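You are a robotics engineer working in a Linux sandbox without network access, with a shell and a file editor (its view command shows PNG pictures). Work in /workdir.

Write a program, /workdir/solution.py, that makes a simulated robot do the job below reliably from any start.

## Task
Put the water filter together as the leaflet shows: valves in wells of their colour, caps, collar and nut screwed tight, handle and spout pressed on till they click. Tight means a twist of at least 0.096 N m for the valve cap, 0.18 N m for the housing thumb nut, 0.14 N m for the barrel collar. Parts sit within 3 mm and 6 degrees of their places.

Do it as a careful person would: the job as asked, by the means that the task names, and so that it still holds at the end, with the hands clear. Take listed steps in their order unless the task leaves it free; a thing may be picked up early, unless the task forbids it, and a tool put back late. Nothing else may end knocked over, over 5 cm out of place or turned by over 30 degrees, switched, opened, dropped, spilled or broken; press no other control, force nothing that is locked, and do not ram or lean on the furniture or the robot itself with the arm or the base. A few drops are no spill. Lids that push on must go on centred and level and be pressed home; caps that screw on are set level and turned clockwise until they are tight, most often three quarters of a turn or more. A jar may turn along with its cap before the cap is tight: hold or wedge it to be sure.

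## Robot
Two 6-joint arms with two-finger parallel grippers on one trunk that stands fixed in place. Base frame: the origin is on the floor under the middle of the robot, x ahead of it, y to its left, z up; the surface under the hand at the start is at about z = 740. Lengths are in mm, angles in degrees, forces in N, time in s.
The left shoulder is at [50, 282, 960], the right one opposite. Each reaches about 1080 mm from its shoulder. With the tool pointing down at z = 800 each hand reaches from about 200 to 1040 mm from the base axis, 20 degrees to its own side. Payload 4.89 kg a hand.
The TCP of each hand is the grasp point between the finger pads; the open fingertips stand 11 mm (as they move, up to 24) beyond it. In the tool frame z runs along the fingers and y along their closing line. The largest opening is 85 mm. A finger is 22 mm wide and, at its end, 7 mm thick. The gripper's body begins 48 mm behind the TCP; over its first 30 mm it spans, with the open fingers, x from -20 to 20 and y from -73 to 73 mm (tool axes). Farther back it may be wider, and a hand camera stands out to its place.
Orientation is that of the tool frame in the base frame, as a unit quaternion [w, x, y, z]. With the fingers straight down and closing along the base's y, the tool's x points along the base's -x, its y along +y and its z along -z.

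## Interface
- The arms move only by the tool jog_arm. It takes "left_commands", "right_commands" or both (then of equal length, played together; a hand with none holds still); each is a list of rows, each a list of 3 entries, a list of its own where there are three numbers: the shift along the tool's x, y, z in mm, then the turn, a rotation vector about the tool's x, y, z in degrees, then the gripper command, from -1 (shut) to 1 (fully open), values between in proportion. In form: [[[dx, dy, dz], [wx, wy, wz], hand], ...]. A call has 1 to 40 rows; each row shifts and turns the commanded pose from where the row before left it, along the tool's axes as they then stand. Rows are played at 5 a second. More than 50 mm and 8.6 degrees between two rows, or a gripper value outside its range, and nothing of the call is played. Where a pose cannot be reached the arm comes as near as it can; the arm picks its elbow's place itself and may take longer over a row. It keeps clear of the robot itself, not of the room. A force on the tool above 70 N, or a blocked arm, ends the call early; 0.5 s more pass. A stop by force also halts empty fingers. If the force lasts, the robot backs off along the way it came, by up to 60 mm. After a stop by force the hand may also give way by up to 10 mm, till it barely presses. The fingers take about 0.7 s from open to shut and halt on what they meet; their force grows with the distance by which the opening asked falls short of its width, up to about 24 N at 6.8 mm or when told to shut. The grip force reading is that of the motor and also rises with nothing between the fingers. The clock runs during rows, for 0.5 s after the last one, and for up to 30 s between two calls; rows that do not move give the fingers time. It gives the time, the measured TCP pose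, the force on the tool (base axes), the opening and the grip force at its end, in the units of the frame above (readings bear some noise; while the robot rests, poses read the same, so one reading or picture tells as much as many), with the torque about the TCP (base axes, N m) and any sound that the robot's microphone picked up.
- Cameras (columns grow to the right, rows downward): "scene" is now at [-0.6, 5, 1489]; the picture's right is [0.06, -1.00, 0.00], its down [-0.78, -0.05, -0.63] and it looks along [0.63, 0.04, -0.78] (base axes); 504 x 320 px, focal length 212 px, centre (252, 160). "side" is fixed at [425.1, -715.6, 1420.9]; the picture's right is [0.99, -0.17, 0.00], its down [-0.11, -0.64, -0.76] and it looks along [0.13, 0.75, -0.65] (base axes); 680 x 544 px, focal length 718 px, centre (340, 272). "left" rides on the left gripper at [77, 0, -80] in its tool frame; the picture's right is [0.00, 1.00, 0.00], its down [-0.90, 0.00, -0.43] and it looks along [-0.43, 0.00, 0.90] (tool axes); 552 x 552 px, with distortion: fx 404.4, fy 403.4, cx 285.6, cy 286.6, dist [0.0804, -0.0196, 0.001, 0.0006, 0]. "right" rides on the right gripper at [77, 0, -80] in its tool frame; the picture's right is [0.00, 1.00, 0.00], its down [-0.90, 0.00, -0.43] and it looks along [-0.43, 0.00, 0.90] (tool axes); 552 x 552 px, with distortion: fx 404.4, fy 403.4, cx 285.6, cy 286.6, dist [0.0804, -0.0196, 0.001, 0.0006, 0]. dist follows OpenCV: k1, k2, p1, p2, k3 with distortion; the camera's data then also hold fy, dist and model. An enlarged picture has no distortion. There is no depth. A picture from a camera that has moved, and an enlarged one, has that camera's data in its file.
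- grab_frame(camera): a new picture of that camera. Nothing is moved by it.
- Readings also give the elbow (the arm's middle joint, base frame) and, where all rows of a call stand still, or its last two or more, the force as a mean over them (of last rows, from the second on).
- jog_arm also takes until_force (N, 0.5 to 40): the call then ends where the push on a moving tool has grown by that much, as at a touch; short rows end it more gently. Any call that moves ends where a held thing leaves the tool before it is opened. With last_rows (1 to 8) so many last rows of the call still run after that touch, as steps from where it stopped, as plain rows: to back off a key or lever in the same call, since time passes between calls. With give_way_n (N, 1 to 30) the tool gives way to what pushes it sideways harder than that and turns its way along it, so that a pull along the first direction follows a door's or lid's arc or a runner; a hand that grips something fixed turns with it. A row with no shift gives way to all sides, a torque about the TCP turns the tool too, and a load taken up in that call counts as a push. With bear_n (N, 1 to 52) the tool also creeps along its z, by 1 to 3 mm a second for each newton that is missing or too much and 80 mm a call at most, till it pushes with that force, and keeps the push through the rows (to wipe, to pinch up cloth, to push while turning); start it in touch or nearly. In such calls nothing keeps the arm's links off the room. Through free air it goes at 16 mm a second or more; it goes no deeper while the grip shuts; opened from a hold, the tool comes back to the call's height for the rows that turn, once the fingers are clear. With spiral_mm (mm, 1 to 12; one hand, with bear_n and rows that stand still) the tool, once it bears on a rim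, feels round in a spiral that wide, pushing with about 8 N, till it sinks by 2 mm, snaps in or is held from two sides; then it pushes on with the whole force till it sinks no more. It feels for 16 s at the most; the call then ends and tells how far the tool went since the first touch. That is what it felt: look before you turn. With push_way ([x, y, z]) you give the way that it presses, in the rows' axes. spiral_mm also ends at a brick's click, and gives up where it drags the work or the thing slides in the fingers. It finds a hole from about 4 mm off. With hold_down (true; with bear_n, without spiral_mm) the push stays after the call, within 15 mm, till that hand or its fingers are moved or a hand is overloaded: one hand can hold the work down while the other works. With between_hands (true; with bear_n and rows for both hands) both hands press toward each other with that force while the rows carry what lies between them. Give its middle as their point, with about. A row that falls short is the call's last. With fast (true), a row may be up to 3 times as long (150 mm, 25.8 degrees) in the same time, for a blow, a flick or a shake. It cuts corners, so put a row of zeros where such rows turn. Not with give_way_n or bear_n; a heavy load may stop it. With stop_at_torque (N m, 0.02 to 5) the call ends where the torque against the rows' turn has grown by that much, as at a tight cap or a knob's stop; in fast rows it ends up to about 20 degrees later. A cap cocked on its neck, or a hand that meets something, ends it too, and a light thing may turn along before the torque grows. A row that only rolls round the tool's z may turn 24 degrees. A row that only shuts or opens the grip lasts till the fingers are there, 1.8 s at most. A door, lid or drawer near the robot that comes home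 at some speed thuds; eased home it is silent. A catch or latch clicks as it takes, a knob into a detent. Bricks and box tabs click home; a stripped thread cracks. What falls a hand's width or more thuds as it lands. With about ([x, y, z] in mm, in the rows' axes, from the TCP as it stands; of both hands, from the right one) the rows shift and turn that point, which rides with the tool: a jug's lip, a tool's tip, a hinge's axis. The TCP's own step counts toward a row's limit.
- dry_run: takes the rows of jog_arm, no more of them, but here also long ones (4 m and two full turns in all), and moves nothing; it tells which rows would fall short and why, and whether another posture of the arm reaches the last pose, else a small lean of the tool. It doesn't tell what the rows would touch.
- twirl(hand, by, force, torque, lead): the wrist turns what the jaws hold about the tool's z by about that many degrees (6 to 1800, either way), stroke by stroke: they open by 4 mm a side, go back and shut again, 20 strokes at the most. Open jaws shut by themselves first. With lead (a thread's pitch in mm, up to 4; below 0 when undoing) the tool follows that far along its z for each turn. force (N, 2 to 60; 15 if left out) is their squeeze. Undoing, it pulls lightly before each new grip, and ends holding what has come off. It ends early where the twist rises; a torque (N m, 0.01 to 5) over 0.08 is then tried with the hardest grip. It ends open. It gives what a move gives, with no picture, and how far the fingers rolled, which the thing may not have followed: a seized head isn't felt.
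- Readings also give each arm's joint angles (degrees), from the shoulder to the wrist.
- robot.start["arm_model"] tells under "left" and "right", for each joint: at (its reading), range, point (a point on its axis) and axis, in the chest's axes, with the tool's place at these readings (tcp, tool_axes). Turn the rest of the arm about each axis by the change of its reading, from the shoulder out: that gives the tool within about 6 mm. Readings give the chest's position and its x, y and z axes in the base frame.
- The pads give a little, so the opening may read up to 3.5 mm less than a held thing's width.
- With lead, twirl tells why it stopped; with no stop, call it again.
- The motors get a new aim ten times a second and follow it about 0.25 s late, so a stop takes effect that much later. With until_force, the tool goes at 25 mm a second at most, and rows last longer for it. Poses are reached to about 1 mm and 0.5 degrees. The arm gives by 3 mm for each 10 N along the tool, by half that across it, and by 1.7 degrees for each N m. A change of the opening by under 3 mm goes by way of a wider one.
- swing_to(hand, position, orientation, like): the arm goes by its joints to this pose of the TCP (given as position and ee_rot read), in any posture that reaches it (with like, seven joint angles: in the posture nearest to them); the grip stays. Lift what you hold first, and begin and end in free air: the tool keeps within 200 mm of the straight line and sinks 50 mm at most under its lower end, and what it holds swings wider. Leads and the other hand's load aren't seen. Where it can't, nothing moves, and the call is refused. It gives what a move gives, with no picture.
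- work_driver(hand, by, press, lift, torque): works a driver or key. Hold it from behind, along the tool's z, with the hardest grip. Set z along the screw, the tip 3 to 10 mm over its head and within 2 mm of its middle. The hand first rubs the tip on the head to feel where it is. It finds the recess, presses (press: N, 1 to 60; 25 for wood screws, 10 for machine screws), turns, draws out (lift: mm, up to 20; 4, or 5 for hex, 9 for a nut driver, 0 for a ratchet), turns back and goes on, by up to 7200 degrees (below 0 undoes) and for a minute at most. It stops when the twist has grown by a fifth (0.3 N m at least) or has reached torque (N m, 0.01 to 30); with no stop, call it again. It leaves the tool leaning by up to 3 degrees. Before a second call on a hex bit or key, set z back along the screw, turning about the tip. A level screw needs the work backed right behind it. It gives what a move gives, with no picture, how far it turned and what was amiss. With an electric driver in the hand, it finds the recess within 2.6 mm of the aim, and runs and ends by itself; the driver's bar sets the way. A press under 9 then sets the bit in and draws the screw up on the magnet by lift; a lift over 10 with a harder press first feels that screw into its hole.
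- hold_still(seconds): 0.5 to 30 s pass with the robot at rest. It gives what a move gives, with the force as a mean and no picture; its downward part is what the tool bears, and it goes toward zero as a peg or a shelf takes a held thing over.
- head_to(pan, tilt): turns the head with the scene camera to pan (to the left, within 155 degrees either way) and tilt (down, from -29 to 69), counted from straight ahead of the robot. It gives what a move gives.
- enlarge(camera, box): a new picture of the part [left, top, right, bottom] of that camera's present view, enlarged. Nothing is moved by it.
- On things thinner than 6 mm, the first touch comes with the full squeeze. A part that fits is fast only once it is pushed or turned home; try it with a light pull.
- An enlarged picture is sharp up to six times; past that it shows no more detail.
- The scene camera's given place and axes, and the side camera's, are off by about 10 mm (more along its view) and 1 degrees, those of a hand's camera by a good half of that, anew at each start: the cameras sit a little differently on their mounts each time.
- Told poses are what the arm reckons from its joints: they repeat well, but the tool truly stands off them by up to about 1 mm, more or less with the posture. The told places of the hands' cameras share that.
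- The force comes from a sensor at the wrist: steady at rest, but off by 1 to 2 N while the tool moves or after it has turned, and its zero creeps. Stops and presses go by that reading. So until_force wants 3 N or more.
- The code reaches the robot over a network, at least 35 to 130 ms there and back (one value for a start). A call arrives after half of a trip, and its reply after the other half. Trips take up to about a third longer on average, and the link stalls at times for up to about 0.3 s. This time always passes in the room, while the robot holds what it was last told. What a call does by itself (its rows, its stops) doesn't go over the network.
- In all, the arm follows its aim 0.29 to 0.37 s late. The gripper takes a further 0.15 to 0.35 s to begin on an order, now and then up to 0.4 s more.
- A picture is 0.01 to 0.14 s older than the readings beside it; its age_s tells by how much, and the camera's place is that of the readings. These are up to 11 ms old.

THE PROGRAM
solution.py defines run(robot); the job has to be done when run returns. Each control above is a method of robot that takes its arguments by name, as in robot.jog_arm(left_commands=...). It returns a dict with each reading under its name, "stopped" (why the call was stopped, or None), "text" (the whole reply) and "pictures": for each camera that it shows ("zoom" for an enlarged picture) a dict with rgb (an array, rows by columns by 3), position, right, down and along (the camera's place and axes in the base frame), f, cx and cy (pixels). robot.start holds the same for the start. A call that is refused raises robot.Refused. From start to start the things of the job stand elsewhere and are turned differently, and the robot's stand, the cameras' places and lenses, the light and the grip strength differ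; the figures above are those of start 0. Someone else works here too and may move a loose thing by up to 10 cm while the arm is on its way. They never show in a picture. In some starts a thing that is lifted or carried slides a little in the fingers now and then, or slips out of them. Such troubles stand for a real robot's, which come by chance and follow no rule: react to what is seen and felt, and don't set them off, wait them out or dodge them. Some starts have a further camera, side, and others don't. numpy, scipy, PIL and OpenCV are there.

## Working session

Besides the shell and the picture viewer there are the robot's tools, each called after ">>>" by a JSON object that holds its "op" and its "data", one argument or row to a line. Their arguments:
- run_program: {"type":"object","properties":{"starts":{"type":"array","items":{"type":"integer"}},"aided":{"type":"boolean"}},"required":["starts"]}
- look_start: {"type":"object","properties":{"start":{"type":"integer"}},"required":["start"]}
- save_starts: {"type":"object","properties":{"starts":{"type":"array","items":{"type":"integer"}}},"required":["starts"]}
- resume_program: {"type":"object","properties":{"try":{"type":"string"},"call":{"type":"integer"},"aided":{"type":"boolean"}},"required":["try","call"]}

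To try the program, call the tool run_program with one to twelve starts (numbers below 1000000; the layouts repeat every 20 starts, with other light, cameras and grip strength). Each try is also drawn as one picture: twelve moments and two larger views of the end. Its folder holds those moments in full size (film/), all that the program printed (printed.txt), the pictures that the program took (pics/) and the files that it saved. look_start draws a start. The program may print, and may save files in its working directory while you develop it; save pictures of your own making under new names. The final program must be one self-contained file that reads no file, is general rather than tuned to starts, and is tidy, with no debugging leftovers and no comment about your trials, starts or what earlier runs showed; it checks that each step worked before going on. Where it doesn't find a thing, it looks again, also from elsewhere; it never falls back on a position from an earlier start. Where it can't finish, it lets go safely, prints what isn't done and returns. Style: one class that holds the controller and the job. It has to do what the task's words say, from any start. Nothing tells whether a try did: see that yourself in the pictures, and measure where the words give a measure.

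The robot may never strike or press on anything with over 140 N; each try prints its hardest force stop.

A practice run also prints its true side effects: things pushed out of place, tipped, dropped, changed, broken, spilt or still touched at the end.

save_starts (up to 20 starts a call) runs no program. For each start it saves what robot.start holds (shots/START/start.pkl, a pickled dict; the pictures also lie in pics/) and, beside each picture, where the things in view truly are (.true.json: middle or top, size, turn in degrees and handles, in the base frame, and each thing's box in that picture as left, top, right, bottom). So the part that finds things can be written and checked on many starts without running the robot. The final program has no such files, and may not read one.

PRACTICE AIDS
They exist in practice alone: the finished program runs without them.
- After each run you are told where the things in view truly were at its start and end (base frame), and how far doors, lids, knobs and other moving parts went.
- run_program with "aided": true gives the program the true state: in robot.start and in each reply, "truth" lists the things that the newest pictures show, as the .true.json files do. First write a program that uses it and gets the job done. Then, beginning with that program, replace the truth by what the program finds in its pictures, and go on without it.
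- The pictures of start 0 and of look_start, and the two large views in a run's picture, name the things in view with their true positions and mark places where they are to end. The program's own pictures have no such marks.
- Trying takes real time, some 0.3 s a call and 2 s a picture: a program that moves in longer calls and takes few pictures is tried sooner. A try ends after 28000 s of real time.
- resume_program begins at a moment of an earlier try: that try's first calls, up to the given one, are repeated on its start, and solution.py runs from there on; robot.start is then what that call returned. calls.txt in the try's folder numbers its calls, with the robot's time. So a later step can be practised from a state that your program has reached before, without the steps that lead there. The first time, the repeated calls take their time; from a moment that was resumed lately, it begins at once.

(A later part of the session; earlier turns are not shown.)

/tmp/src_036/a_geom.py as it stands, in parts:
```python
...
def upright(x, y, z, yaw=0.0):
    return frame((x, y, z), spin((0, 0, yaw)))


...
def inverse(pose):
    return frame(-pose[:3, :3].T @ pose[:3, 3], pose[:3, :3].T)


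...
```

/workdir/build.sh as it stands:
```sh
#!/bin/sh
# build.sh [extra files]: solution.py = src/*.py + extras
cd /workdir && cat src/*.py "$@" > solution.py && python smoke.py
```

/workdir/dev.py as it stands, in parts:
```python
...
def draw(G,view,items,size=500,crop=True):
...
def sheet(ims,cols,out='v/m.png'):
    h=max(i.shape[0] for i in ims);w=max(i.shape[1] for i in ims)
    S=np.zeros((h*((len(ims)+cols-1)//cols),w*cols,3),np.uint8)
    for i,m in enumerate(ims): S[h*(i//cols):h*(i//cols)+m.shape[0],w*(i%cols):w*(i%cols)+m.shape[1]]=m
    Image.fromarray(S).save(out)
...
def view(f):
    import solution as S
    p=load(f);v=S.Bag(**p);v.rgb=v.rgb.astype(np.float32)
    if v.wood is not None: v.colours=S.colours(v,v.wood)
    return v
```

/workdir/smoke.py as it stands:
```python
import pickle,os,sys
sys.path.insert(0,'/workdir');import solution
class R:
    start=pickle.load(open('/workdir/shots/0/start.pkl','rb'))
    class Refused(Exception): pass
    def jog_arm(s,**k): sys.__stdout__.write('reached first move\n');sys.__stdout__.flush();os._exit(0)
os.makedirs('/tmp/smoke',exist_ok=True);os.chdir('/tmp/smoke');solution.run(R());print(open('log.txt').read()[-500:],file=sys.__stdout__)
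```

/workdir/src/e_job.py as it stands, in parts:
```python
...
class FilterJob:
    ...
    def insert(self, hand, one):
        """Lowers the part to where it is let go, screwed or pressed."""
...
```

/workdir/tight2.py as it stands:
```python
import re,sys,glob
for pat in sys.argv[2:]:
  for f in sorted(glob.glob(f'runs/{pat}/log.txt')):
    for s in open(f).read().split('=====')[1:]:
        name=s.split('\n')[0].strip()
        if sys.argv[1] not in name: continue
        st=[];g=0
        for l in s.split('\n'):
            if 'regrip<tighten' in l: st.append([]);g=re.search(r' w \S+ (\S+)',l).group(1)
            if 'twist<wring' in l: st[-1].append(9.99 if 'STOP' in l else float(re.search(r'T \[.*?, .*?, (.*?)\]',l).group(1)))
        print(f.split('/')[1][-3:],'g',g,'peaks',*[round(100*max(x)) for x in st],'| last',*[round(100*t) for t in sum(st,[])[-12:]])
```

>>> {"op": "run_program", "data": {
  "starts": [241,242,243,244,246,248,249,250,252,253,257,258]
}}

```text
start 241: the program ran to its end; ended at 1146 s after 636 calls; force stops 0; side effects: none; picture: runs/037_start241/film.png
truly, at the start (base frame, mm): filter base middle [514.0, -76.0, 801.0], turned 81.0 degrees; red valve middle [646.0, 231.0, 751.0], turned 40.0 degrees; blue valve middle [424.0, -47.0, 751.0], turned -117.0 degrees; seal middle [368.0, -149.0, 760.0], turned -74.0 degrees; seal middle [388.0, -217.0, 760.0], turned -74.0 degrees; carbon core middle [322.0, -295.0, 775.0], turned 98.0 degrees; ceramic element middle [433.0, -298.0, 775.0], turned -92.0 degrees; filter housing middle [611.0, -312.0, 782.0], turned 149.0 degrees; piston middle [577.0, 242.0, 806.0], turned -107.0 degrees; valve cap middle [390.0, 233.0, 753.0], turned 167.0 degrees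; valve cap middle [383.0, 299.0, 753.0], turned 67.0 degrees; housing thumb nut middle [376.0, -318.0, 747.0], turned 4.0 degrees; barrel collar middle [536.0, 379.0, 748.0], turned 119.0 degrees; pump handle middle [377.0, 108.0, 756.0], turned 38.0 degrees; spout middle [523.0, 160.0, 771.0], turned 31.0 degrees; piston stand middle [577.0, 242.0, 752.0], turned -107.0 degrees
truly, at the end (base frame, mm): filter base middle [512.0, -78.0, 801.0], turned 80.0 degrees; red valve middle [494.0, -189.0, 777.0], turned -9.0 degrees; blue valve middle [514.0, -71.0, 777.0], turned -146.0 degrees; seal middle [524.0, -8.0, 768.0], turned -101.0 degrees; seal middle [524.0, -8.0, 843.0], turned -76.0 degrees; carbon core middle [524.0, -8.0, 806.0], turned 138.0 degrees; ceramic element middle [524.0, -8.0, 806.0], turned -69.0 degrees; filter housing middle [524.0, -8.0, 808.0], turned 156.0 degrees; piston middle [504.0, -131.0, 822.0], turned -67.0 degrees; valve cap middle [513.0, -71.0, 780.0], turned 147.0 degrees; valve cap middle [493.0, -190.0, 780.0], turned 163.0 degrees; housing thumb nut middle [524.0, -8.0, 857.0], turned -42.0 degrees; barrel collar middle [503.0, -130.0, 840.0], turned 149.0 degrees; pump handle middle [504.0, -131.0, 881.0], turned 29.0 degrees; spout middle [537.0, 67.0, 801.0], turned 80.0 degrees
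done 14 1145.8

start 242: the program ran to its end; ended at 1071 s after 666 calls; force stops 0; side effects: none; picture: runs/037_start242/film.png
truly, at the start (base frame, mm): filter base middle [604.0, -5.0, 801.0], turned -92.0 degrees; red valve middle [395.0, 415.0, 751.0], turned 118.0 degrees; blue valve middle [434.0, 261.0, 751.0], turned -3.0 degrees; seal middle [397.0, -51.0, 760.0], turned -70.0 degrees; seal middle [421.0, -117.0, 760.0], turned -70.0 degrees; carbon core middle [515.0, -259.0, 775.0], turned -14.0 degrees; ceramic element middle [508.0, -170.0, 775.0], turned -157.0 degrees; filter housing middle [380.0, -347.0, 782.0], turned -158.0 degrees; piston middle [702.0, 172.0, 806.0], turned -76.0 degrees; valve cap middle [490.0, 203.0, 753.0], turned 0.0 degrees; valve cap middle [596.0, 184.0, 753.0], turned 3.0 degrees; housing thumb nut middle [427.0, -207.0, 747.0], turned -172.0 degrees; barrel collar middle [415.0, 319.0, 748.0], turned 162.0 degrees; pump handle middle [639.0, 261.0, 756.0], turned 128.0 degrees; spout middle [417.0, -271.0, 771.0], turned 41.0 degrees; seal rest middle [409.0, -84.0, 753.0], turned -70.0 degrees
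truly, at the end (base frame, mm): filter base middle [604.0, -4.0, 801.0], turned -92.0 degrees; red valve middle [607.0, 109.0, 777.0], turned 46.0 degrees; blue valve middle [604.0, -12.0, 777.0], turned 175.0 degrees; seal middle [601.0, -76.0, 768.0], turned -88.0 degrees; seal middle [602.0, -75.0, 843.0], turned -78.0 degrees; carbon core middle [601.0, -75.0, 806.0], turned 34.0 degrees; ceramic element middle [602.0, -76.0, 806.0], turned -137.0 degrees; filter housing middle [602.0, -76.0, 808.0], turned -136.0 degrees; piston middle [606.0, 48.0, 822.0], turned -17.0 degrees; valve cap middle [603.0, -11.0, 780.0], turned 139.0 degrees; valve cap middle [607.0, 109.0, 780.0], turned 2.0 degrees; housing thumb nut middle [601.0, -75.0, 857.0], turned 53.0 degrees; barrel collar middle [605.0, 49.0, 840.0], turned -130.0 degrees; pump handle middle [606.0, 48.0, 881.0], turned 177.0 degrees; spout middle [599.0, -152.0, 801.0], turned -91.0 degrees
done 14 1070.7

start 243: the program ran to its end; ended at 1058 s after 641 calls; force stops 0; side effects: none; picture: runs/037_start243/film.png
truly, at the start (base frame, mm): filter base middle [646.0, -6.0, 801.0], turned 76.0 degrees; red valve middle [825.0, -47.0, 751.0], turned 91.0 degrees; blue valve middle [650.0, 179.0, 751.0], turned 78.0 degrees; seal middle [522.0, -89.0, 760.0], turned -90.0 degrees; seal middle [522.0, -159.0, 760.0], turned -90.0 degrees; carbon core middle [476.0, -234.0, 775.0], turned 107.0 degrees; ceramic element middle [615.0, -347.0, 775.0], turned -77.0 degrees; filter housing middle [797.0, -291.0, 782.0], turned 26.0 degrees; piston middle [783.0, 205.0, 806.0], turned -78.0 degrees; valve cap middle [680.0, 327.0, 753.0], turned 75.0 degrees; valve cap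 middle [875.0, 338.0, 753.0], turned 156.0 degrees; housing thumb nut middle [764.0, -125.0, 747.0], turned 26.0 degrees; barrel collar middle [503.0, 80.0, 748.0], turned 78.0 degrees; pump handle middle [499.0, 316.0, 756.0], turned -34.0 degrees; spout middle [512.0, 201.0, 771.0], turned 170.0 degrees; seal rest middle [522.0, -124.0, 753.0], turned -90.0 degrees
truly, at the end (base frame, mm): filter base middle [646.0, -6.0, 801.0], turned 76.0 degrees; red valve middle [618.0, -115.0, 777.0], turned -173.0 degrees; blue valve middle [647.0, 1.0, 777.0], turned 84.0 degrees; seal middle [663.0, 63.0, 768.0], turned 2.0 degrees; seal middle [663.0, 63.0, 843.0], turned -49.0 degrees; carbon core middle [663.0, 63.0, 806.0], turned 133.0 degrees; ceramic element middle [664.0, 63.0, 806.0], turned -50.0 degrees; filter housing middle [664.0, 62.0, 808.0], turned 25.0 degrees; piston middle [632.0, -57.0, 822.0], turned -31.0 degrees; valve cap middle [647.0, 1.0, 780.0], turned 12.0 degrees; valve cap middle [618.0, -115.0, 780.0], turned -87.0 degrees; housing thumb nut middle [663.0, 63.0, 857.0], turned -50.0 degrees; barrel collar middle [632.0, -57.0, 840.0], turned 54.0 degrees; pump handle middle [632.0, -57.0, 881.0], turned 2.0 degrees; spout middle [683.0, 137.0, 801.0], turned 75.0 degrees
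done 14 1058.5

start 244: the program ran to its end; ended at 1129 s after 686 calls; force stops 0; side effects: none; picture: runs/037_start244/film.png
truly, at the start (base frame, mm): filter base middle [590.0, 94.0, 801.0], turned -83.0 degrees; red valve middle [325.0, 111.0, 751.0], turned 133.0 degrees; blue valve middle [431.0, 73.0, 751.0], turned 38.0 degrees; seal middle [384.0, -37.0, 760.0], turned -94.0 degrees; seal middle [379.0, -107.0, 760.0], turned -94.0 degrees; carbon core middle [560.0, -123.0, 775.0], turned -115.0 degrees; ceramic element middle [632.0, -154.0, 775.0], turned -144.0 degrees; filter housing middle [460.0, -140.0, 782.0], turned -90.0 degrees; piston middle [607.0, 348.0, 806.0], turned -126.0 degrees; valve cap middle [385.0, 259.0, 753.0], turned -139.0 degrees; valve cap middle [324.0, 172.0, 753.0], turned 40.0 degrees; housing thumb nut middle [497.0, 93.0, 747.0], turned 70.0 degrees; barrel collar middle [402.0, 418.0, 748.0], turned 92.0 degrees; pump handle middle [504.0, 474.0, 756.0], turned 30.0 degrees; spout middle [387.0, -234.0, 771.0], turned 49.0 degrees; piston stand middle [607.0, 348.0, 752.0], turned -126.0 degrees
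truly, at the end (base frame, mm): filter base middle [590.0, 94.0, 801.0], turned -84.0 degrees; red valve middle [578.0, 206.0, 777.0], turned 109.0 degrees; blue valve middle [591.0, 87.0, 777.0], turned -155.0 degrees; seal middle [598.0, 23.0, 843.0], turned -135.0 degrees; seal middle [598.0, 23.0, 768.0], turned -78.0 degrees; carbon core middle [597.0, 23.0, 806.0], turned -179.0 degrees; ceramic element middle [597.0, 23.0, 806.0], turned 144.0 degrees; filter housing middle [598.0, 23.0, 808.0], turned -130.0 degrees; piston middle [584.0, 146.0, 822.0], turned -180.0 degrees; valve cap middle [577.0, 206.0, 780.0], turned 178.0 degrees; valve cap middle [591.0, 87.0, 780.0], turned -164.0 degrees; housing thumb nut middle [598.0, 23.0, 857.0], turned -52.0 degrees; barrel collar middle [584.0, 146.0, 840.0], turned 28.0 degrees; pump handle middle [584.0, 146.0, 881.0], turned -84.0 degrees; spout middle [606.0, -53.0, 801.0], turned -84.0 degrees; piston stand middle [607.0, 348.0, 752.0], turned -126.0 degrees
done 14 1128.8

start 246: the program ran to its end; ended at 1050 s after 640 calls; force stops 0; side effects: none; picture: runs/037_start246/film.png
truly, at the start (base frame, mm): filter base middle [591.0, 81.0, 801.0], turned -65.0 degrees; red valve middle [370.0, 243.0, 751.0], turned 79.0 degrees; blue valve middle [366.0, 188.0, 751.0], turned -17.0 degrees; seal middle [439.0, 3.0, 760.0], turned -90.0 degrees; seal middle [440.0, -67.0, 760.0], turned -90.0 degrees; carbon core middle [419.0, 161.0, 775.0], turned -21.0 degrees; ceramic element middle [358.0, 54.0, 775.0], turned -11.0 degrees; filter housing middle [527.0, -303.0, 782.0], turned 96.0 degrees; piston middle [568.0, 308.0, 806.0], turned -59.0 degrees; valve cap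 middle [630.0, 389.0, 753.0], turned -86.0 degrees; valve cap middle [568.0, 431.0, 753.0], turned 74.0 degrees; housing thumb nut middle [374.0, -185.0, 747.0], turned 89.0 degrees; barrel collar middle [481.0, 477.0, 748.0], turned 41.0 degrees; pump handle middle [608.0, 528.0, 756.0], turned -178.0 degrees; spout middle [349.0, -66.0, 771.0], turned -22.0 degrees; seal rest middle [439.0, -32.0, 753.0], turned -90.0 degrees
truly, at the end (base frame, mm): filter base middle [590.0, 82.0, 801.0], turned -65.0 degrees; red valve middle [543.0, 185.0, 777.0], turned 63.0 degrees; blue valve middle [592.0, 75.0, 777.0], turned 77.0 degrees; seal middle [619.0, 17.0, 843.0], turned -121.0 degrees; seal middle [619.0, 17.0, 768.0], turned -69.0 degrees; carbon core middle [619.0, 18.0, 806.0], turned -27.0 degrees; ceramic element middle [619.0, 18.0, 806.0], turned -25.0 degrees; filter housing middle [619.0, 17.0, 808.0], turned 33.0 degrees; piston middle [568.0, 130.0, 822.0], turned -85.0 degrees; valve cap middle [593.0, 76.0, 780.0], turned -22.0 degrees; valve cap middle [543.0, 185.0, 780.0], turned 28.0 degrees; housing thumb nut middle [619.0, 17.0, 857.0], turned 11.0 degrees; barrel collar middle [568.0, 130.0, 840.0], turned -15.0 degrees; pump handle middle [568.0, 130.0, 881.0], turned 66.0 degrees; spout middle [651.0, -52.0, 801.0], turned -65.0 degrees; piston stand middle [568.0, 308.0, 752.0], turned -59.0 degrees
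done 14 1050.1

start 248: the program ran to its end; ended at 1486 s after 801 calls; force stops 0; side effects: none; picture: runs/037_start248/film.png
truly, at the start (base frame, mm): filter base middle [658.0, 64.0, 801.0], turned -97.0 degrees; red valve middle [811.0, 349.0, 751.0], turned -58.0 degrees; blue valve middle [844.0, 296.0, 751.0], turned 11.0 degrees; seal middle [541.0, -39.0, 760.0], turned -90.0 degrees; seal middle [541.0, -109.0, 760.0], turned -90.0 degrees; carbon core middle [661.0, -131.0, 775.0], turned 98.0 degrees; ceramic element middle [527.0, -266.0, 775.0], turned 169.0 degrees; filter housing middle [716.0, -286.0, 782.0], turned -175.0 degrees; piston middle [644.0, 292.0, 806.0], turned -82.0 degrees; valve cap middle [442.0, 248.0, 753.0], turned -22.0 degrees; valve cap middle [482.0, 132.0, 753.0], turned -167.0 degrees; housing thumb nut middle [748.0, -58.0, 747.0], turned 84.0 degrees; barrel collar middle [567.0, 397.0, 748.0], turned -10.0 degrees; pump handle middle [501.0, 308.0, 756.0], turned 179.0 degrees; spout middle [762.0, 213.0, 771.0], turned 172.0 degrees; piston stand middle [644.0, 292.0, 752.0], turned -82.0 degrees
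truly, at the end (base frame, mm): filter base middle [658.0, 63.0, 801.0], turned -97.0 degrees; red valve middle [670.0, 175.0, 777.0], turned -114.0 degrees; blue valve middle [656.0, 57.0, 777.0], turned 151.0 degrees; seal middle [649.0, -6.0, 768.0], turned -93.0 degrees; seal middle [649.0, -7.0, 843.0], turned -95.0 degrees; carbon core middle [650.0, -7.0, 806.0], turned 121.0 degrees; ceramic element middle [649.0, -8.0, 806.0], turned -165.0 degrees; filter housing middle [649.0, -8.0, 808.0], turned 91.0 degrees; piston middle [664.0, 115.0, 822.0], turned -147.0 degrees; valve cap middle [671.0, 176.0, 780.0], turned -69.0 degrees; valve cap middle [657.0, 56.0, 780.0], turned -24.0 degrees; housing thumb nut middle [649.0, -7.0, 857.0], turned -120.0 degrees; barrel collar middle [664.0, 116.0, 840.0], turned 23.0 degrees; pump handle middle [664.0, 115.0, 881.0], turned -137.0 degrees; spout middle [640.0, -83.0, 801.0], turned -96.0 degrees
filter housing: the filter housing slipped out of the fingers
housing thumb nut: the housing thumb nut slipped out of the fingers
housing thumb nut: the housing thumb nut is no longer where it was
piston: the piston slipped out of the fingers
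piston: the piston slipped out of the fingers
done 14 1486.1

start 249: the program ran to its end; ended at 1182 s after 707 calls; force stops 0; side effects: none; picture: runs/037_start249/film.png
truly, at the start (base frame, mm): filter base middle [514.0, -44.0, 801.0], turned -92.0 degrees; red valve middle [415.0, 92.0, 751.0], turned -47.0 degrees; blue valve middle [633.0, -250.0, 751.0], turned -159.0 degrees; seal middle [356.0, -160.0, 760.0], turned -67.0 degrees; seal middle [383.0, -224.0, 760.0], turned -67.0 degrees; carbon core middle [438.0, -90.0, 775.0], turned -26.0 degrees; ceramic element middle [629.0, -175.0, 775.0], turned -157.0 degrees; filter housing middle [653.0, 6.0, 782.0], turned 163.0 degrees; piston middle [448.0, 225.0, 806.0], turned -92.0 degrees; valve cap middle [363.0, 48.0, 753.0], turned 17.0 degrees; valve cap middle [432.0, 142.0, 753.0], turned 105.0 degrees; housing thumb nut middle [478.0, -298.0, 747.0], turned 165.0 degrees; barrel collar middle [363.0, 298.0, 748.0], turned 176.0 degrees; pump handle middle [619.0, -83.0, 756.0], turned -169.0 degrees; spout middle [353.0, 118.0, 771.0], turned 180.0 degrees; seal rest middle [369.0, -192.0, 753.0], turned -67.0 degrees
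truly, at the end (base frame, mm): filter base middle [513.0, -45.0, 801.0], turned -92.0 degrees; red valve middle [519.0, 68.0, 777.0], turned -40.0 degrees; blue valve middle [513.0, -52.0, 777.0], turned -91.0 degrees; seal middle [510.0, -116.0, 843.0], turned -75.0 degrees; seal middle [510.0, -115.0, 768.0], turned 11.0 degrees; carbon core middle [510.0, -116.0, 806.0], turned -9.0 degrees; ceramic element middle [510.0, -116.0, 806.0], turned -137.0 degrees; filter housing middle [510.0, -115.0, 808.0], turned -165.0 degrees; piston middle [515.0, 8.0, 822.0], turned -35.0 degrees; valve cap middle [513.0, -52.0, 780.0], turned 85.0 degrees; valve cap middle [518.0, 68.0, 780.0], turned 22.0 degrees; housing thumb nut middle [510.0, -116.0, 857.0], turned 121.0 degrees; barrel collar middle [515.0, 8.0, 840.0], turned -136.0 degrees; pump handle middle [515.0, 8.0, 881.0], turned 178.0 degrees; spout middle [507.0, -192.0, 801.0], turned -92.0 degrees; piston stand middle [448.0, 225.0, 752.0], turned -92.0 degrees
done 14 1182.2

start 250: the program ran to its end; ended at 1058 s after 590 calls; force stops 0; side effects: none; picture: runs/037_start250/film.png
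truly, at the start (base frame, mm): filter base middle [530.0, 95.0, 801.0], turned -75.0 degrees; red valve middle [393.0, 73.0, 751.0], turned 22.0 degrees; blue valve middle [246.0, -28.0, 751.0], turned 147.0 degrees; seal middle [308.0, 21.0, 760.0], turned -79.0 degrees; seal middle [321.0, -48.0, 760.0], turned -79.0 degrees; carbon core middle [322.0, -145.0, 775.0], turned 165.0 degrees; ceramic element middle [393.0, -246.0, 775.0], turned 169.0 degrees; filter housing middle [621.0, -146.0, 782.0], turned -90.0 degrees; piston middle [390.0, 288.0, 806.0], turned -92.0 degrees; valve cap middle [321.0, 506.0, 753.0], turned 50.0 degrees; valve cap middle [264.0, 322.0, 753.0], turned 16.0 degrees; housing thumb nut middle [529.0, -250.0, 747.0], turned 69.0 degrees; barrel collar middle [537.0, 427.0, 748.0], turned 52.0 degrees; pump handle middle [554.0, 301.0, 756.0], turned -110.0 degrees; spout middle [402.0, -124.0, 771.0], turned 135.0 degrees; leaflet middle [775.0, 48.0, 873.0], turned -86.0 degrees
truly, at the end (base frame, mm): filter base middle [529.0, 95.0, 801.0], turned -75.0 degrees; red valve middle [500.0, 204.0, 777.0], turned 16.0 degrees; blue valve middle [531.0, 88.0, 777.0], turned -149.0 degrees; seal middle [547.0, 27.0, 768.0], turned -80.0 degrees; seal middle [547.0, 27.0, 843.0], turned -90.0 degrees; carbon core middle [548.0, 27.0, 806.0], turned 179.0 degrees; ceramic element middle [548.0, 27.0, 806.0], turned 111.0 degrees; filter housing middle [547.0, 27.0, 808.0], turned -160.0 degrees; piston middle [515.0, 147.0, 822.0], turned -127.0 degrees; valve cap middle [531.0, 88.0, 780.0], turned 33.0 degrees; valve cap middle [500.0, 204.0, 780.0], turned -4.0 degrees; housing thumb nut middle [548.0, 27.0, 857.0], turned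 -54.0 degrees; barrel collar middle [515.0, 146.0, 840.0], turned -3.0 degrees; pump handle middle [515.0, 147.0, 881.0], turned -145.0 degrees; spout middle [568.0, -47.0, 801.0], turned -75.0 degrees; piston stand middle [390.0, 288.0, 752.0], turned -92.0 degrees
valve cap: the valve cap is no longer where it was
done 14 1058.3

start 252: the program ran to its end; ended at 1264 s after 771 calls; force stops 0; side effects: none; picture: runs/037_start252/film.png
truly, at the start (base frame, mm): filter base middle [530.0, 37.0, 801.0], turned -92.0 degrees; red valve middle [629.0, -58.0, 751.0], turned 174.0 degrees; blue valve middle [381.0, 128.0, 751.0], turned 53.0 degrees; seal middle [432.0, -87.0, 760.0], turned -97.0 degrees; seal middle [423.0, -156.0, 760.0], turned -97.0 degrees; carbon core middle [639.0, 150.0, 775.0], turned -24.0 degrees; ceramic element middle [588.0, -158.0, 775.0], turned -97.0 degrees; filter housing middle [715.0, 145.0, 782.0], turned -149.0 degrees; piston middle [720.0, 230.0, 806.0], turned -92.0 degrees; valve cap middle [542.0, 319.0, 753.0], turned 141.0 degrees; valve cap middle [519.0, 458.0, 753.0], turned -40.0 degrees; housing thumb nut middle [442.0, -261.0, 747.0], turned 149.0 degrees; barrel collar middle [726.0, 353.0, 748.0], turned -151.0 degrees; pump handle middle [417.0, 467.0, 756.0], turned 179.0 degrees; spout middle [348.0, -98.0, 771.0], turned 179.0 degrees; seal rest middle [427.0, -122.0, 753.0], turned -97.0 degrees
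truly, at the end (base frame, mm): filter base middle [530.0, 37.0, 801.0], turned -92.0 degrees; red valve middle [534.0, 151.0, 777.0], turned 101.0 degrees; blue valve middle [530.0, 30.0, 777.0], turned -159.0 degrees; seal middle [527.0, -34.0, 843.0], turned -117.0 degrees; seal middle [527.0, -34.0, 768.0], turned -98.0 degrees; carbon core middle [527.0, -34.0, 806.0], turned 33.0 degrees; ceramic element middle [527.0, -34.0, 806.0], turned -77.0 degrees; filter housing middle [527.0, -33.0, 808.0], turned -98.0 degrees; piston middle [532.0, 89.0, 822.0], turned -44.0 degrees; valve cap middle [534.0, 150.0, 780.0], turned 89.0 degrees; valve cap middle [530.0, 30.0, 780.0], turned 68.0 degrees; housing thumb nut middle [527.0, -34.0, 857.0], turned 106.0 degrees; barrel collar middle [532.0, 90.0, 840.0], turned -114.0 degrees; pump handle middle [532.0, 89.0, 881.0], turned 156.0 degrees; spout middle [524.0, -110.0, 801.0], turned -93.0 degrees
done 14 1263.9

start 253: the program ran to its end; ended at 1173 s after 708 calls; force stops 0; side effects: none; picture: runs/037_start253/film.png
truly, at the start (base frame, mm): filter base middle [487.0, -108.0, 801.0], turned -99.0 degrees; red valve middle [514.0, 87.0, 751.0], turned 164.0 degrees; blue valve middle [606.0, -19.0, 751.0], turned -80.0 degrees; seal middle [346.0, -186.0, 760.0], turned -101.0 degrees; seal middle [332.0, -255.0, 760.0], turned -101.0 degrees; carbon core middle [524.0, -302.0, 775.0], turned -103.0 degrees; ceramic element middle [599.0, -279.0, 775.0], turned -150.0 degrees; filter housing middle [445.0, -360.0, 782.0], turned 153.0 degrees; piston middle [611.0, 155.0, 806.0], turned -101.0 degrees; valve cap middle [651.0, -8.0, 753.0], turned -8.0 degrees;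 valve cap middle [340.0, 223.0, 753.0], turned 64.0 degrees; housing thumb nut middle [585.0, -422.0, 747.0], turned 99.0 degrees; barrel collar middle [440.0, 144.0, 748.0], turned 179.0 degrees; pump handle middle [332.0, -6.0, 756.0], turned 108.0 degrees; spout middle [308.0, 71.0, 771.0], turned 22.0 degrees; piston stand middle [611.0, 155.0, 752.0], turned -101.0 degrees
truly, at the end (base frame, mm): filter base middle [486.0, -108.0, 801.0], turned -99.0 degrees; red valve middle [505.0, 4.0, 777.0], turned 165.0 degrees; blue valve middle [485.0, -115.0, 777.0], turned 30.0 degrees; seal middle [475.0, -179.0, 768.0], turned -100.0 degrees; seal middle [474.0, -178.0, 843.0], turned -106.0 degrees; carbon core middle [475.0, -178.0, 806.0], turned -62.0 degrees; ceramic element middle [475.0, -179.0, 806.0], turned -128.0 degrees; filter housing middle [474.0, -179.0, 808.0], turned 167.0 degrees; piston middle [495.0, -56.0, 822.0], turned -51.0 degrees; valve cap middle [504.0, 3.0, 780.0], turned -88.0 degrees; valve cap middle [485.0, -115.0, 780.0], turned 115.0 degrees; housing thumb nut middle [474.0, -178.0, 857.0], turned 66.0 degrees; barrel collar middle [494.0, -56.0, 840.0], turned -121.0 degrees; pump handle middle [495.0, -56.0, 881.0], turned 89.0 degrees; spout middle [462.0, -254.0, 801.0], turned -99.0 degrees; seal rest middle [339.0, -221.0, 753.0], turned -101.0 degrees
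done 14 1172.6

start 257: the program ran to its end; ended at 1152 s after 679 calls; force stops 0; side effects: none; picture: runs/037_start257/film.png
truly, at the start (base frame, mm): filter base middle [585.0, -8.0, 801.0], turned -92.0 degrees; red valve middle [699.0, 345.0, 751.0], turned 163.0 degrees; blue valve middle [442.0, 79.0, 751.0], turned -108.0 degrees; seal middle [486.0, -142.0, 760.0], turned -88.0 degrees; seal middle [489.0, -212.0, 760.0], turned -88.0 degrees; carbon core middle [405.0, -257.0, 775.0], turned 95.0 degrees; ceramic element middle [675.0, -27.0, 775.0], turned 91.0 degrees; filter housing middle [609.0, -226.0, 782.0], turned 44.0 degrees; piston middle [759.0, 205.0, 806.0], turned -87.0 degrees; valve cap middle [629.0, 299.0, 753.0], turned -55.0 degrees; valve cap middle [674.0, 166.0, 753.0], turned 98.0 degrees; housing thumb nut middle [626.0, -312.0, 747.0], turned 14.0 degrees; barrel collar middle [552.0, 234.0, 748.0], turned -155.0 degrees; pump handle middle [465.0, 167.0, 756.0], turned -70.0 degrees; spout middle [725.0, -201.0, 771.0], turned 132.0 degrees; seal rest middle [487.0, -177.0, 753.0], turned -88.0 degrees
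truly, at the end (base frame, mm): filter base middle [585.0, -8.0, 801.0], turned -93.0 degrees; red valve middle [591.0, 105.0, 777.0], turned 99.0 degrees; blue valve middle [585.0, -15.0, 777.0], turned -21.0 degrees; seal middle [581.0, -79.0, 843.0], turned -96.0 degrees; seal middle [582.0, -79.0, 768.0], turned -87.0 degrees; carbon core middle [582.0, -79.0, 806.0], turned 143.0 degrees; ceramic element middle [582.0, -79.0, 806.0], turned 101.0 degrees; filter housing middle [581.0, -79.0, 808.0], turned 43.0 degrees; piston middle [587.0, 44.0, 822.0], turned -30.0 degrees; valve cap middle [590.0, 105.0, 780.0], turned -108.0 degrees; valve cap middle [585.0, -15.0, 780.0], turned -125.0 degrees; housing thumb nut middle [581.0, -79.0, 857.0], turned -39.0 degrees; barrel collar middle [587.0, 45.0, 840.0], turned -97.0 degrees; pump handle middle [587.0, 44.0, 881.0], turned -3.0 degrees; spout middle [578.0, -155.0, 801.0], turned -92.0 degrees
done 14 1152.3

start 258: the program ran to its end; ended at 1108 s after 710 calls; force stops 0; side effects: none; picture: runs/037_start258/film.png
truly, at the start (base frame, mm): filter base middle [572.0, 10.0, 801.0], turned -88.0 degrees; red valve middle [343.0, 294.0, 751.0], turned 30.0 degrees; blue valve middle [650.0, 109.0, 751.0], turned -132.0 degrees; seal middle [408.0, -136.0, 760.0], turned -83.0 degrees; seal middle [416.0, -205.0, 760.0], turned -83.0 degrees; carbon core middle [484.0, -72.0, 775.0], turned -3.0 degrees; ceramic element middle [665.0, -135.0, 775.0], turned 77.0 degrees; filter housing middle [521.0, -290.0, 782.0], turned 37.0 degrees; piston middle [670.0, 187.0, 806.0], turned -74.0 degrees; valve cap middle [448.0, 142.0, 753.0], turned -10.0 degrees; valve cap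 middle [620.0, 265.0, 753.0], turned 82.0 degrees; housing thumb nut middle [606.0, -344.0, 747.0], turned 105.0 degrees; barrel collar middle [539.0, 237.0, 748.0], turned -76.0 degrees; pump handle middle [708.0, 0.0, 756.0], turned -127.0 degrees; spout middle [351.0, -43.0, 771.0], turned 139.0 degrees; seal rest middle [412.0, -170.0, 753.0], turned -83.0 degrees
truly, at the end (base frame, mm): filter base middle [571.0, 10.0, 801.0], turned -88.0 degrees; red valve middle [568.0, 123.0, 777.0], turned -19.0 degrees; blue valve middle [571.0, 2.0, 777.0], turned -31.0 degrees; seal middle [573.0, -62.0, 768.0], turned 168.0 degrees; seal middle [573.0, -61.0, 843.0], turned -173.0 degrees; carbon core middle [573.0, -61.0, 806.0], turned -81.0 degrees; ceramic element middle [573.0, -61.0, 806.0], turned 3.0 degrees; filter housing middle [573.0, -62.0, 808.0], turned -44.0 degrees; piston middle [570.0, 63.0, 822.0], turned -112.0 degrees; valve cap middle [571.0, 3.0, 780.0], turned 142.0 degrees; valve cap middle [568.0, 123.0, 780.0], turned 33.0 degrees; housing thumb nut middle [573.0, -61.0, 857.0], turned -23.0 degrees; barrel collar middle [570.0, 63.0, 840.0], turned -115.0 degrees; pump handle middle [570.0, 63.0, 881.0], turned -156.0 degrees; spout middle [575.0, -138.0, 801.0], turned -89.0 degrees
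done 14 1107.5
```

```bash
cd /workdir; grep -n -B7 -A1 'MISHAP' runs/037_start248/log.txt | grep -v 'pic ' | cut -c1-250; grep -n 'on site\|examined\|^plan' runs/037_start248/log.txt | sed -n '9,40p' | cut -c1-200
```

```text
341-#287 542.5 r move<pick<pick 4 [ 714.6 -285.2  870. ]  F [1.6, 2.4, -1.5] T [-0.43, 0.29, 0.01] w 68.5 0.2 j6 0.5 
343-#289 546.2 r move<pick<pick 14 [ 716.6 -285.6  814.8]  F [0.0, -0.3, 0.4] T [0.07, 0.01, 0.0] w 68.5 0.1 j6 -0.1 
344-#290 548.2 r grip<pick<pick 1 [ 716.4 -285.5  815. ]  F [-0.5, -0.3, 0.3] T [0.05, -0.04, 0.0] w 52.8 42.9 j6 -0.1 
345-#291 549.9 r move<fetch 5 [ 716.3 -285.6  839.4] L[270.   98.   -1.6] F [-0.1, -0.4, -0.6] T [0.09, -0.01, -0.02] w 52.8 42.5 j6 -0.1 
346-#292 553.0 r move<travel<offer 18 [144.16  42.7  174.5 ] L[80.3 43.  73.5] F [-1.1, -1.9, 0.4] T [0.33, -0.19, -0.03] w 0.0 30.7 j6 -11.9 stopped in row 13 (right hand): the held thing left the tool; the commanded pose is now the measured one
347:MISHAP the filter housing slipped out of the fingers
348-#293 554.5 r grip<let_go<back_out 1 [683.  -91.1 914.1]  F [-1.6, -1.8, 0.6] T [0.3, -0.26, -0.02] w 14.1 0.1 j6 -11.9 
--
422-#356 697.4 r move<pick<pick 6 [748.4 -57.6 802.6]  F [1.2, 0.6, -1.1] T [-0.16, 0.2, 0.03] w 46.1 0.0 j6 -2.2 
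424-#358 700.1 r move<pick<pick 9 [748.3 -58.3 769.4]  F [-0.1, 0.7, 0.1] T [-0.06, 0.01, -0.01] w 46.1 0.1 j6 -1.9 
425-#359 702.0 r grip<pick<pick 1 [748.2 -58.2 769.8]  F [-0.1, 0.4, 0.7] T [-0.07, -0.05, 0.01] w 30.1 43.5 j6 -1.8 
426-#360 703.8 r move<fetch 5 [748.  -58.1 794.6] L[ 40.9 102.2  -1.2] F [-0.5, 0.0, -0.5] T [0.02, -0.08, -0.02] w 30.1 43.1 j6 -1.8 
427-#361 705.9 r move<travel<offer 10 [ 83.1   60.49 167.2 ] L[ 19.   60.4 111.4] F [-0.4, -0.4, -0.1] T [0.08, -0.07, -0.02] w 0.0 32.8 j6 -9.7 stopped in row 8 (right hand): the held thing left the tool; the commanded pose is now the measured one
428:MISHAP the housing thumb nut slipped out of the fingers
429-#362 707.2 r grip<let_go<back_out 1 [709.3 -31.5 907.7]  F [-0.3, 0.3, 0.0] T [-0.02, -0.06, -0.04] w 14.1 0.0 j6 -9.7 
--
458-on site? [734.2 -52.1 747.9] tilt 0 aim -41 head -0
459-stock [('spout', array([775., 212., 740.]), 0), ('piston', array([644., 293., 750.]), 0), ('pump handle', array([501., 308., 740.]), 0), ('barrel collar', array([567., 398., 740.]), 0), ('housing thumb nut', array([734., -52., 748.]), 0)] missing
460-plan right housing thumb nut [734.2 -52.1 747.9] tilt 0 aim -41 head -0 cost 8.7 open 46 lean 0 w 30
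461-#390 762.6 r move<travel<pick 11 [734.1 -52.  954.9]  F [-0.4, 0.6, -0.3] T [-0.07, -0.05, -0.04] w 85.1 0.1 j6 -1.5 
463-#392 764.6 r move<pick<pick 6 [734.6 -51.8 811.9]  F [0.1, 0.0, 0.5] T [0.04, -0.01, 0.01] w 46.1 0.0 j6 -1.5 
465:MISHAP the housing thumb nut is no longer where it was
466-#394 765.7 r grip<let_go<back_out 1 [734.6 -51.8 812. ]  F [-0.3, 0.2, 0.0] T [-0.02, -0.07, 0.0] w 46.1 0.0 j6 -1.5 
--
694-#612 1075.1 l move<pick<pick 3 [644.1 293.  911.2]  F [-0.8, -1.4, 1.7] T [0.31, -0.02, -0.2] w 28.5 0.0 j6 -0.7 
696-#614 1078.6 l move<pick<pick 13 [644.  292.  858.3]  F [-0.2, -0.2, -0.1] T [0.03, -0.02, 0.0] w 28.5 0.1 j6 -0.6 
697-#615 1079.9 l grip<pick<pick 1 [644.  292.  858.4]  F [0.0, -0.2, 0.6] T [0.03, 0.0, 0.01] w 12.2 42.9 j6 -0.6 
698-#616 1081.6 l move<fetch 5 [644.2 292.  883.7] L[-173.5  -39.     9.3] F [-0.3, 0.1, -1.4] T [-0.03, -0.04, -0.01] w 12.2 43.0 j6 -0.6 
699-#617 1083.9 l move<travel<offer 12 [-135.67  -12.38  212.  ] L[-76.3 -12.   77.6] F [-0.8, -0.1, 0.2] T [0.05, -0.08, -0.07] w 0.0 31.5 j6 34.5 stopped in row 9 (left hand): the held thing left the tool; the commanded pose is now the measured one
700:MISHAP the piston slipped out of the fingers
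701---- survey
--
731-#644 1161.0 l move<travel<pick 8 [481.  208.  955.1]  F [-1.0, -3.2, 4.6] T [0.11, -0.2, -0.51] w 85.1 0.2 j6 148.1 
733-#646 1163.0 l move<pick<pick 6 [480.2 209.2 819.1]  F [-1.7, -2.9, 4.8] T [0.04, -0.26, -0.55] w 27.5 0.1 j6 147.7 
735-#648 1166.3 l move<pick<pick 12 [479.8 207.6 770.3]  F [0.3, 0.2, 0.1] T [-0.03, 0.02, 0.03] w 27.5 0.0 j6 148.0 
736-#649 1167.8 l grip<pick<pick 1 [479.7 207.6 770.3]  F [0.2, 0.0, 0.3] T [-0.05, 0.0, 0.02] w 11.5 42.8 j6 148.0 
737-#650 1170.0 l move<fetch 5 [479.8 207.6 796. ] L[-108.2 -217.2   16.1] F [0.2, 0.0, -0.1] T [0.02, 0.02, -0.02] w 0.0 35.0 j6 148.0 stopped in row 5 (left hand): the held thing left the tool; the commanded pose is now the measured one
738:MISHAP the piston slipped out of the fingers
739-#651 1171.3 l grip<let_go<back_out 1 [479.8 207.6 796. ]  F [0.3, -0.2, -0.3] T [0.07, 0.04, -0.01] w 14.1 0.0 j6 148.0 
338:plan right filter housing [ 715.5 -285.3  740. ] tilt 0 aim 5 head -0 cost 7.2 open 68 lean 0 w 52
377:on site? [ 698.7 -172.8  766.7] tilt 90 aim -61 head 115
379:plan right filter housing [ 698.7 -172.8  766.7] tilt 90 aim -61 head 115 cost 9.0 open 68 lean 40 w 51.9
391:plan right filter housing [ 556.4 -239.8  740. ] tilt 0 aim -35 head -180 cost 7.2 open 68 lean 0 w 52
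419:plan right housing thumb nut [748.3 -57.8 740. ] tilt 0 aim -120 head 0 cost 7.8 open 46 lean 0 w 30
458:on site? [734.2 -52.1 747.9] tilt 0 aim -41 head -0
460:plan right housing thumb nut [734.2 -52.1 747.9] tilt 0 aim -41 head -0 cost 8.7 open 46 lean 0 w 30
495:on site? [735.1 -52.8 746.8] tilt 0 aim -39 head -0
497:plan right housing thumb nut [735.1 -52.8 746.8] tilt 0 aim -39 head -0 cost 9.3 open 46 lean 0 w 30
690:plan left piston [644.3 292.8 750. ] tilt 0 aim -19 head 0 cost 6.8 open 28 lean 0 w 12
728:on site? [460.9 249.  756.4] tilt 93 aim -64 head 116
730:plan left piston [460.9 249.  756.4] tilt 93 aim -64 head 116 cost 9.5 open 28 lean 43 w 12
768:on site? [459.1 251.4 753.9] tilt 94 aim -64 head 116
770:plan left piston [459.1 251.4 753.9] tilt 94 aim -64 head 116 cost 15.3 open 28 lean 55 w 12
782:plan right piston [ 629.2 -238.8  740. ] tilt 0 aim 148 head -15 cost 8.1 open 28 lean 0 w 12
808:plan left barrel collar [566.5 397.6 740. ] tilt 0 aim -75 head 0 cost 6.8 open 65 lean 0 w 49
867:plan left pump handle [501.  308.2 740. ] tilt 0 aim -78 head -0 cost 6.8 open 58 lean 0 w 42
892:plan left spout [775.  211.8 740. ] tilt 0 aim -163 head 172 cost 7.6 open 39 lean 0 w 23
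```

```bash
cd /workdir && for k in cap collar nut; do python tight2.py $k '037_*' | cut -c1-170; done
```

```text
241 g 37.4 peaks 34 | last 14 13 17 18 18 19 18 16 19 19 17 34
241 g 37.5 peaks 21 49 | last 16 14 15 17 17 19 18 19 16 21 15 49
242 g 32.4 peaks 49 | last 8 14 9 17 17 17 14 18 19 19 16 49
242 g 32.5 peaks 44 | last 14 16 17 18 16 16 16 19 19 17 21 44
243 g 39.3 peaks 48 | last 15 16 17 19 18 17 16 18 21 19 25 48
243 g 38.6 peaks 27 | last 14 17 17 12 16 20 16 20 17 19 17 27
244 g 33.0 peaks 37 | last 17 17 15 18 16 18 17 17 17 22 24 37
244 g 32.9 peaks 58 | last 16 15 17 17 18 18 18 19 19 17 16 58
246 g 36.9 peaks 44 | last 16 16 17 18 17 18 18 17 18 18 18 44
246 g 36.4 peaks 49 | last 15 16 16 17 15 18 18 20 17 18 20 49
248 g 42.9 peaks 34 | last 17 15 18 18 18 17 18 18 15 16 15 34
248 g 43.1 peaks 28 | last 11 15 15 17 18 18 18 18 19 20 19 28
249 g 29.1 peaks 39 | last 16 17 17 18 16 18 18 19 18 19 19 39
249 g 29.3 peaks 46 | last 15 14 16 17 17 19 18 18 18 17 18 46
250 g 44.9 peaks 75 | last 14 15 17 14 18 21 19 19 18 18 16 75
250 g 44.4 peaks 29 | last 14 13 12 2 15 17 17 16 18 14 17 29
252 g 26.1 peaks 28 | last 10 15 16 18 19 12 17 18 19 16 16 28
252 g 25.6 peaks 29 | last 15 15 18 18 18 17 18 18 18 18 23 29
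253 g 28.6 peaks 26 | last 14 18 15 18 16 19 18 16 18 20 16 26
253 g 27.5 peaks 31 | last 17 14 14 16 14 18 17 18 14 18 17 31
257 g 34.8 peaks 45 | last 13 14 16 16 16 18 16 16 13 20 18 45
257 g 34.9 peaks 35 | last 15 17 17 16 14 18 14 17 17 15 17 35
258 g 28.8 peaks 29 | last 16 12 12 13 18 18 19 16 19 20 18 29
258 g 28.7 peaks 29 | last 12 4 16 18 18 17 18 19 18 18 20 29
241 g 37.9 peaks 55 | last 21 23 25 24 22 26 23 24 25 24 24 55
242 g 32.2 peaks 63 | last 20 22 21 22 24 25 22 26 23 26 24 63
243 g 38.2 peaks 47 | last 21 20 21 23 25 24 26 23 25 24 25 47
244 g 31.9 peaks 58 | last 20 22 23 24 23 26 24 25 24 25 26 58
246 g 36.9 peaks 45 | last 19 22 20 21 24 25 26 25 24 26 24 45
248 g 42.7 peaks 43 | last 20 23 24 24 24 26 26 24 25 25 22 43
249 g 28.5 peaks 50 | last 21 23 22 21 22 22 24 26 26 25 25 50
250 g 45.0 peaks 47 | last 20 23 22 26 21 25 25 24 22 26 25 47
252 g 25.4 peaks 55 | last 20 22 23 21 25 26 25 26 25 23 24 55
253 g 27.8 peaks 51 | last 21 23 25 23 25 24 25 24 26 26 25 51
257 g 35.0 peaks 81 | last 20 22 23 24 24 25 23 25 25 25 32 81
258 g 28.5 peaks 37 | last 21 20 21 22 26 25 24 24 25 23 25 37
241 g 38.1 peaks 17 51 46 54 51 55 54 | last 34 26 27 22 20 14 16 38 49 54 51 44
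242 g 32.9 peaks 14 35 44 44 48 51 49 46 50 | last 33 31 28 26 23 19 14 16 38 48 49 40
243 g 39.1 peaks 18 43 55 55 60 56 59 | last 51 48 46 40 36 32 31 25 20 11 26 36
244 g 32.8 peaks 17 39 43 43 45 46 48 46 46 | last 30 28 24 21 14 12 19 29 39 46 44 39
246 g 36.9 peaks 19 37 50 59 58 59 60 | last 53 60 50 47 44 36 34 29 30 25 21 18
248 g 42.7 peaks 21 39 62 64 64 61 | last 2 30 47 51 61 52 47 39 42 38 31 27
249 g 29.0 peaks 18 32 38 39 38 41 38 42 39 40 41 | last 34 41 34 32 32 28 24 23 17 14 0 20
250 g 45.0 peaks 19 56 63 66 | last 43 31 34 29 25 21 13 40 53 61 61 66
252 g 25.6 peaks 13 24 37 34 37 35 37 34 34 34 34 39 35 36 | last 18 36 34 31 28 22 22 18 11 6 4 26
253 g 28.1 peaks 21 40 40 44 39 42 39 43 43 43 | last 34 33 29 27 25 22 18 13 5 28 37 42
257 g 34.5 peaks 18 36 44 46 50 47 51 51 50 | last 35 34 23 26 21 19 17 1 24 36 46 48
258 g 28.7 peaks 22 33 35 33 42 40 40 38 42 40 38 | last 33 31 25 26 23 20 18 8 2 19 29 38
```

```bash
cd /workdir && sed -n '448,512p' runs/037_start248/log.txt | grep -v 'sweep\|park' | cut -c1-220
```

```text
#382 749.8 r move<travel<surround 16 [666.5  41.7 974.7]  F [4.4, 5.0, -1.9] T [-0.87, 0.75, 0.05] w 85.1 0.0 j6 137.5 
  pic 80 surround
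#384 752.2 r move<travel<surround 8 [603.7  11.6 975.7]  F [1.5, 2.2, -0.9] T [-0.37, 0.26, 0.0] w 85.1 0.1 j6 48.1 
  pic 81 surround
#386 754.7 r move<travel<surround 8 [632.4 -53.1 974. ]  F [-1.7, -1.5, 0.8] T [0.31, -0.32, -0.04] w 85.1 0.2 j6 -47.8 
  pic 82 surround
#388 757.2 r move<travel<surround 8 [696.6 -24.  975.2]  F [-4.1, -3.5, 1.1] T [0.64, -0.71, -0.07] w 85.1 0.1 j6 -137.9 
  pic 83 surround
on site? [734.2 -52.1 747.9] tilt 0 aim -41 head -0
stock [('spout', array([775., 212., 740.]), 0), ('piston', array([644., 293., 750.]), 0), ('pump handle', array([501., 308., 740.]), 0), ('barrel collar', array([567., 398., 740.]), 0), ('housing thumb nut', array([734.,
plan right housing thumb nut [734.2 -52.1 747.9] tilt 0 aim -41 head -0 cost 8.7 open 46 lean 0 w 30
#390 762.6 r move<travel<pick 11 [734.1 -52.  954.9]  F [-0.4, 0.6, -0.3] T [-0.07, -0.05, -0.04] w 85.1 0.1 j6 -1.5 
  pic 84 pick
#392 764.6 r move<pick<pick 6 [734.6 -51.8 811.9]  F [0.1, 0.0, 0.5] T [0.04, -0.01, 0.01] w 46.1 0.0 j6 -1.5 
  pic 85 pick
MISHAP the housing thumb nut is no longer where it was
#394 765.7 r grip<let_go<back_out 1 [734.6 -51.8 812. ]  F [-0.3, 0.2, 0.0] T [-0.02, -0.07, 0.0] w 46.1 0.0 j6 -1.5 
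#395 768.2 r move<let_go<back_out 9 [734.2 -51.8 964.7]  F [-0.6, -0.1, -0.4] T [0.03, -0.1, -0.03] w 46.1 0.0 j6 -1.5 
--- survey
#414 808.5 r move<travel<surround 18 [667.5  41.5 974.7]  F [4.6, 4.4, -2.7] T [-0.75, 0.78, 0.0] w 85.1 0.2 j6 137.8 
  pic 94 surround
#416 811.0 r move<travel<surround 8 [604.4  11.8 975.3]  F [1.1, 2.0, -1.1] T [-0.34, 0.19, -0.01] w 85.1 0.0 j6 48.0 
  pic 95 surround
#418 813.5 r move<travel<surround 8 [632.9 -52.7 974.8]  F [-2.6, -1.5, 0.5] T [0.3, -0.44, -0.03] w 85.1 0.0 j6 -48.1 
  pic 96 surround
#420 816.0 r move<travel<surround 8 [696.7 -22.9 975.4]  F [-4.1, -3.3, 2.1] T [0.64, -0.7, -0.04] w 85.1 0.0 j6 -137.9 
  pic 97 surround
on site? [735.1 -52.8 746.8] tilt 0 aim -39 head -0
stock [('spout', array([775., 212., 740.]), 0), ('piston', array([644., 293., 750.]), 0), ('pump handle', array([501., 308., 740.]), 0), ('barrel collar', array([567., 398., 740.]), 0), ('housing thumb nut', array([735.,
plan right housing thumb nut [735.1 -52.8 746.8] tilt 0 aim -39 head -0 cost 9.3 open 46 lean 0 w 30
#422 819.8 r move<travel<pick 4 [735.4 -52.7 954.6]  F [-4.3, -3.3, 1.5] T [0.62, -0.71, -0.04] w 85.1 0.0 j6 -131.5 
  pic 98 pick
#424 821.9 r move<pick<pick 6 [735.7 -52.6 810.6]  F [-3.5, -3.9, 1.3] T [0.69, -0.64, -0.04] w 46.1 0.0 j6 -131.6 
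  pic 99 pick
#426 824.8 r move<pick<pick 10 [744.6 -57.1 776. ]  F [-1.2, 0.4, 0.0] T [-0.05, -0.16, 0.0] w 46.1 0.0 j6 -132.2 
#427 826.9 r grip<pick<pick 1 [744.6 -57.1 776.1]  F [-0.9, 0.0, -0.1] T [0.0, -0.1, 0.0] w 30.1 42.9 j6 -132.2 
#428 828.6 r move<fetch 5 [744.6 -57.4 800.6] L[41.  99.4  5.3] F [-1.1, 0.7, -0.6] T [-0.09, -0.12, -0.03] w 30.1 42.7 j6 -132.2 
#429 831.7 r move<travel<offer 12 [ 54.76   8.39 174.5 ] L[ -9.3   8.3 119.2] F [2.3, 2.7, -1.9] T [-0.49, 0.43, 0.03] w 30.1 42.7 j6 -19.0 
  pic 100 offer
  hold [-4.94 -0.1   6.84] [ 0.  0. -0.]
  fit offer [ 0.19 -0.88  0.    0.   -0.   -0.  ] m 0.79 sh 0.70
#431 833.5 r move<offer 3 [ 67.79  -3.53 167.3 ] L[ -0.   -0.3 105.2] F [2.1, 3.0, -1.8] T [-0.51, 0.41, 0.03] w 30.1 43.1 j6 -19.1 
#432 834.8 r sink<lower<insert 3 [ 67.9   -3.61 161.7 ] L[ 0.1 -0.4 99.6] F [-0.4, 0.1, -0.9] T [-0.03, -0.08, -0.02] w 30.1 42.8 j6 -19.1 
#433 835.7 r settle<insert 1 [ 67.89  -3.52 161.8 ] L[ 0.1 -0.3 99.7] F [-0.5, 0.1, -0.9] T [-0.05, -0.08, -0.03] w 30.1 42.4 j6 -19.1 
#434 837.7 r sink<lower<insert 7 [ 67.72  -3.74 153.  ] L[-0.1 -0.6 90.9] F [0.4, -0.3, 0.4] T [0.04, 0.1, 0.01] w 30.1 42.9 j6 -19.1 stopped in row 7 (right hand): the force on the tool changed by as much as was asked; 
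```

```bash
cd /workdir && ./build.sh && cat > /tmp/a.py <<'E'
import sys,glob;sys.path.insert(0,'/workdir')
import dev,solution as S,numpy as np
from solution import *
G=vars(S);ims=[]
for n in (80,81,82,83,85,99):
    v=dev.view(glob.glob(f'runs/037_start248/{n:03}_*.pkl')[0])
    it=[(KINDS['housing thumb nut'].shape,inverse(v.pose)@upright(734.2,-52.1,747.9))]
    ims.append(dev.draw(G,v,it,400,False))
dev.sheet(ims,3)
E
python /tmp/a.py
```

```text
reached first move
```

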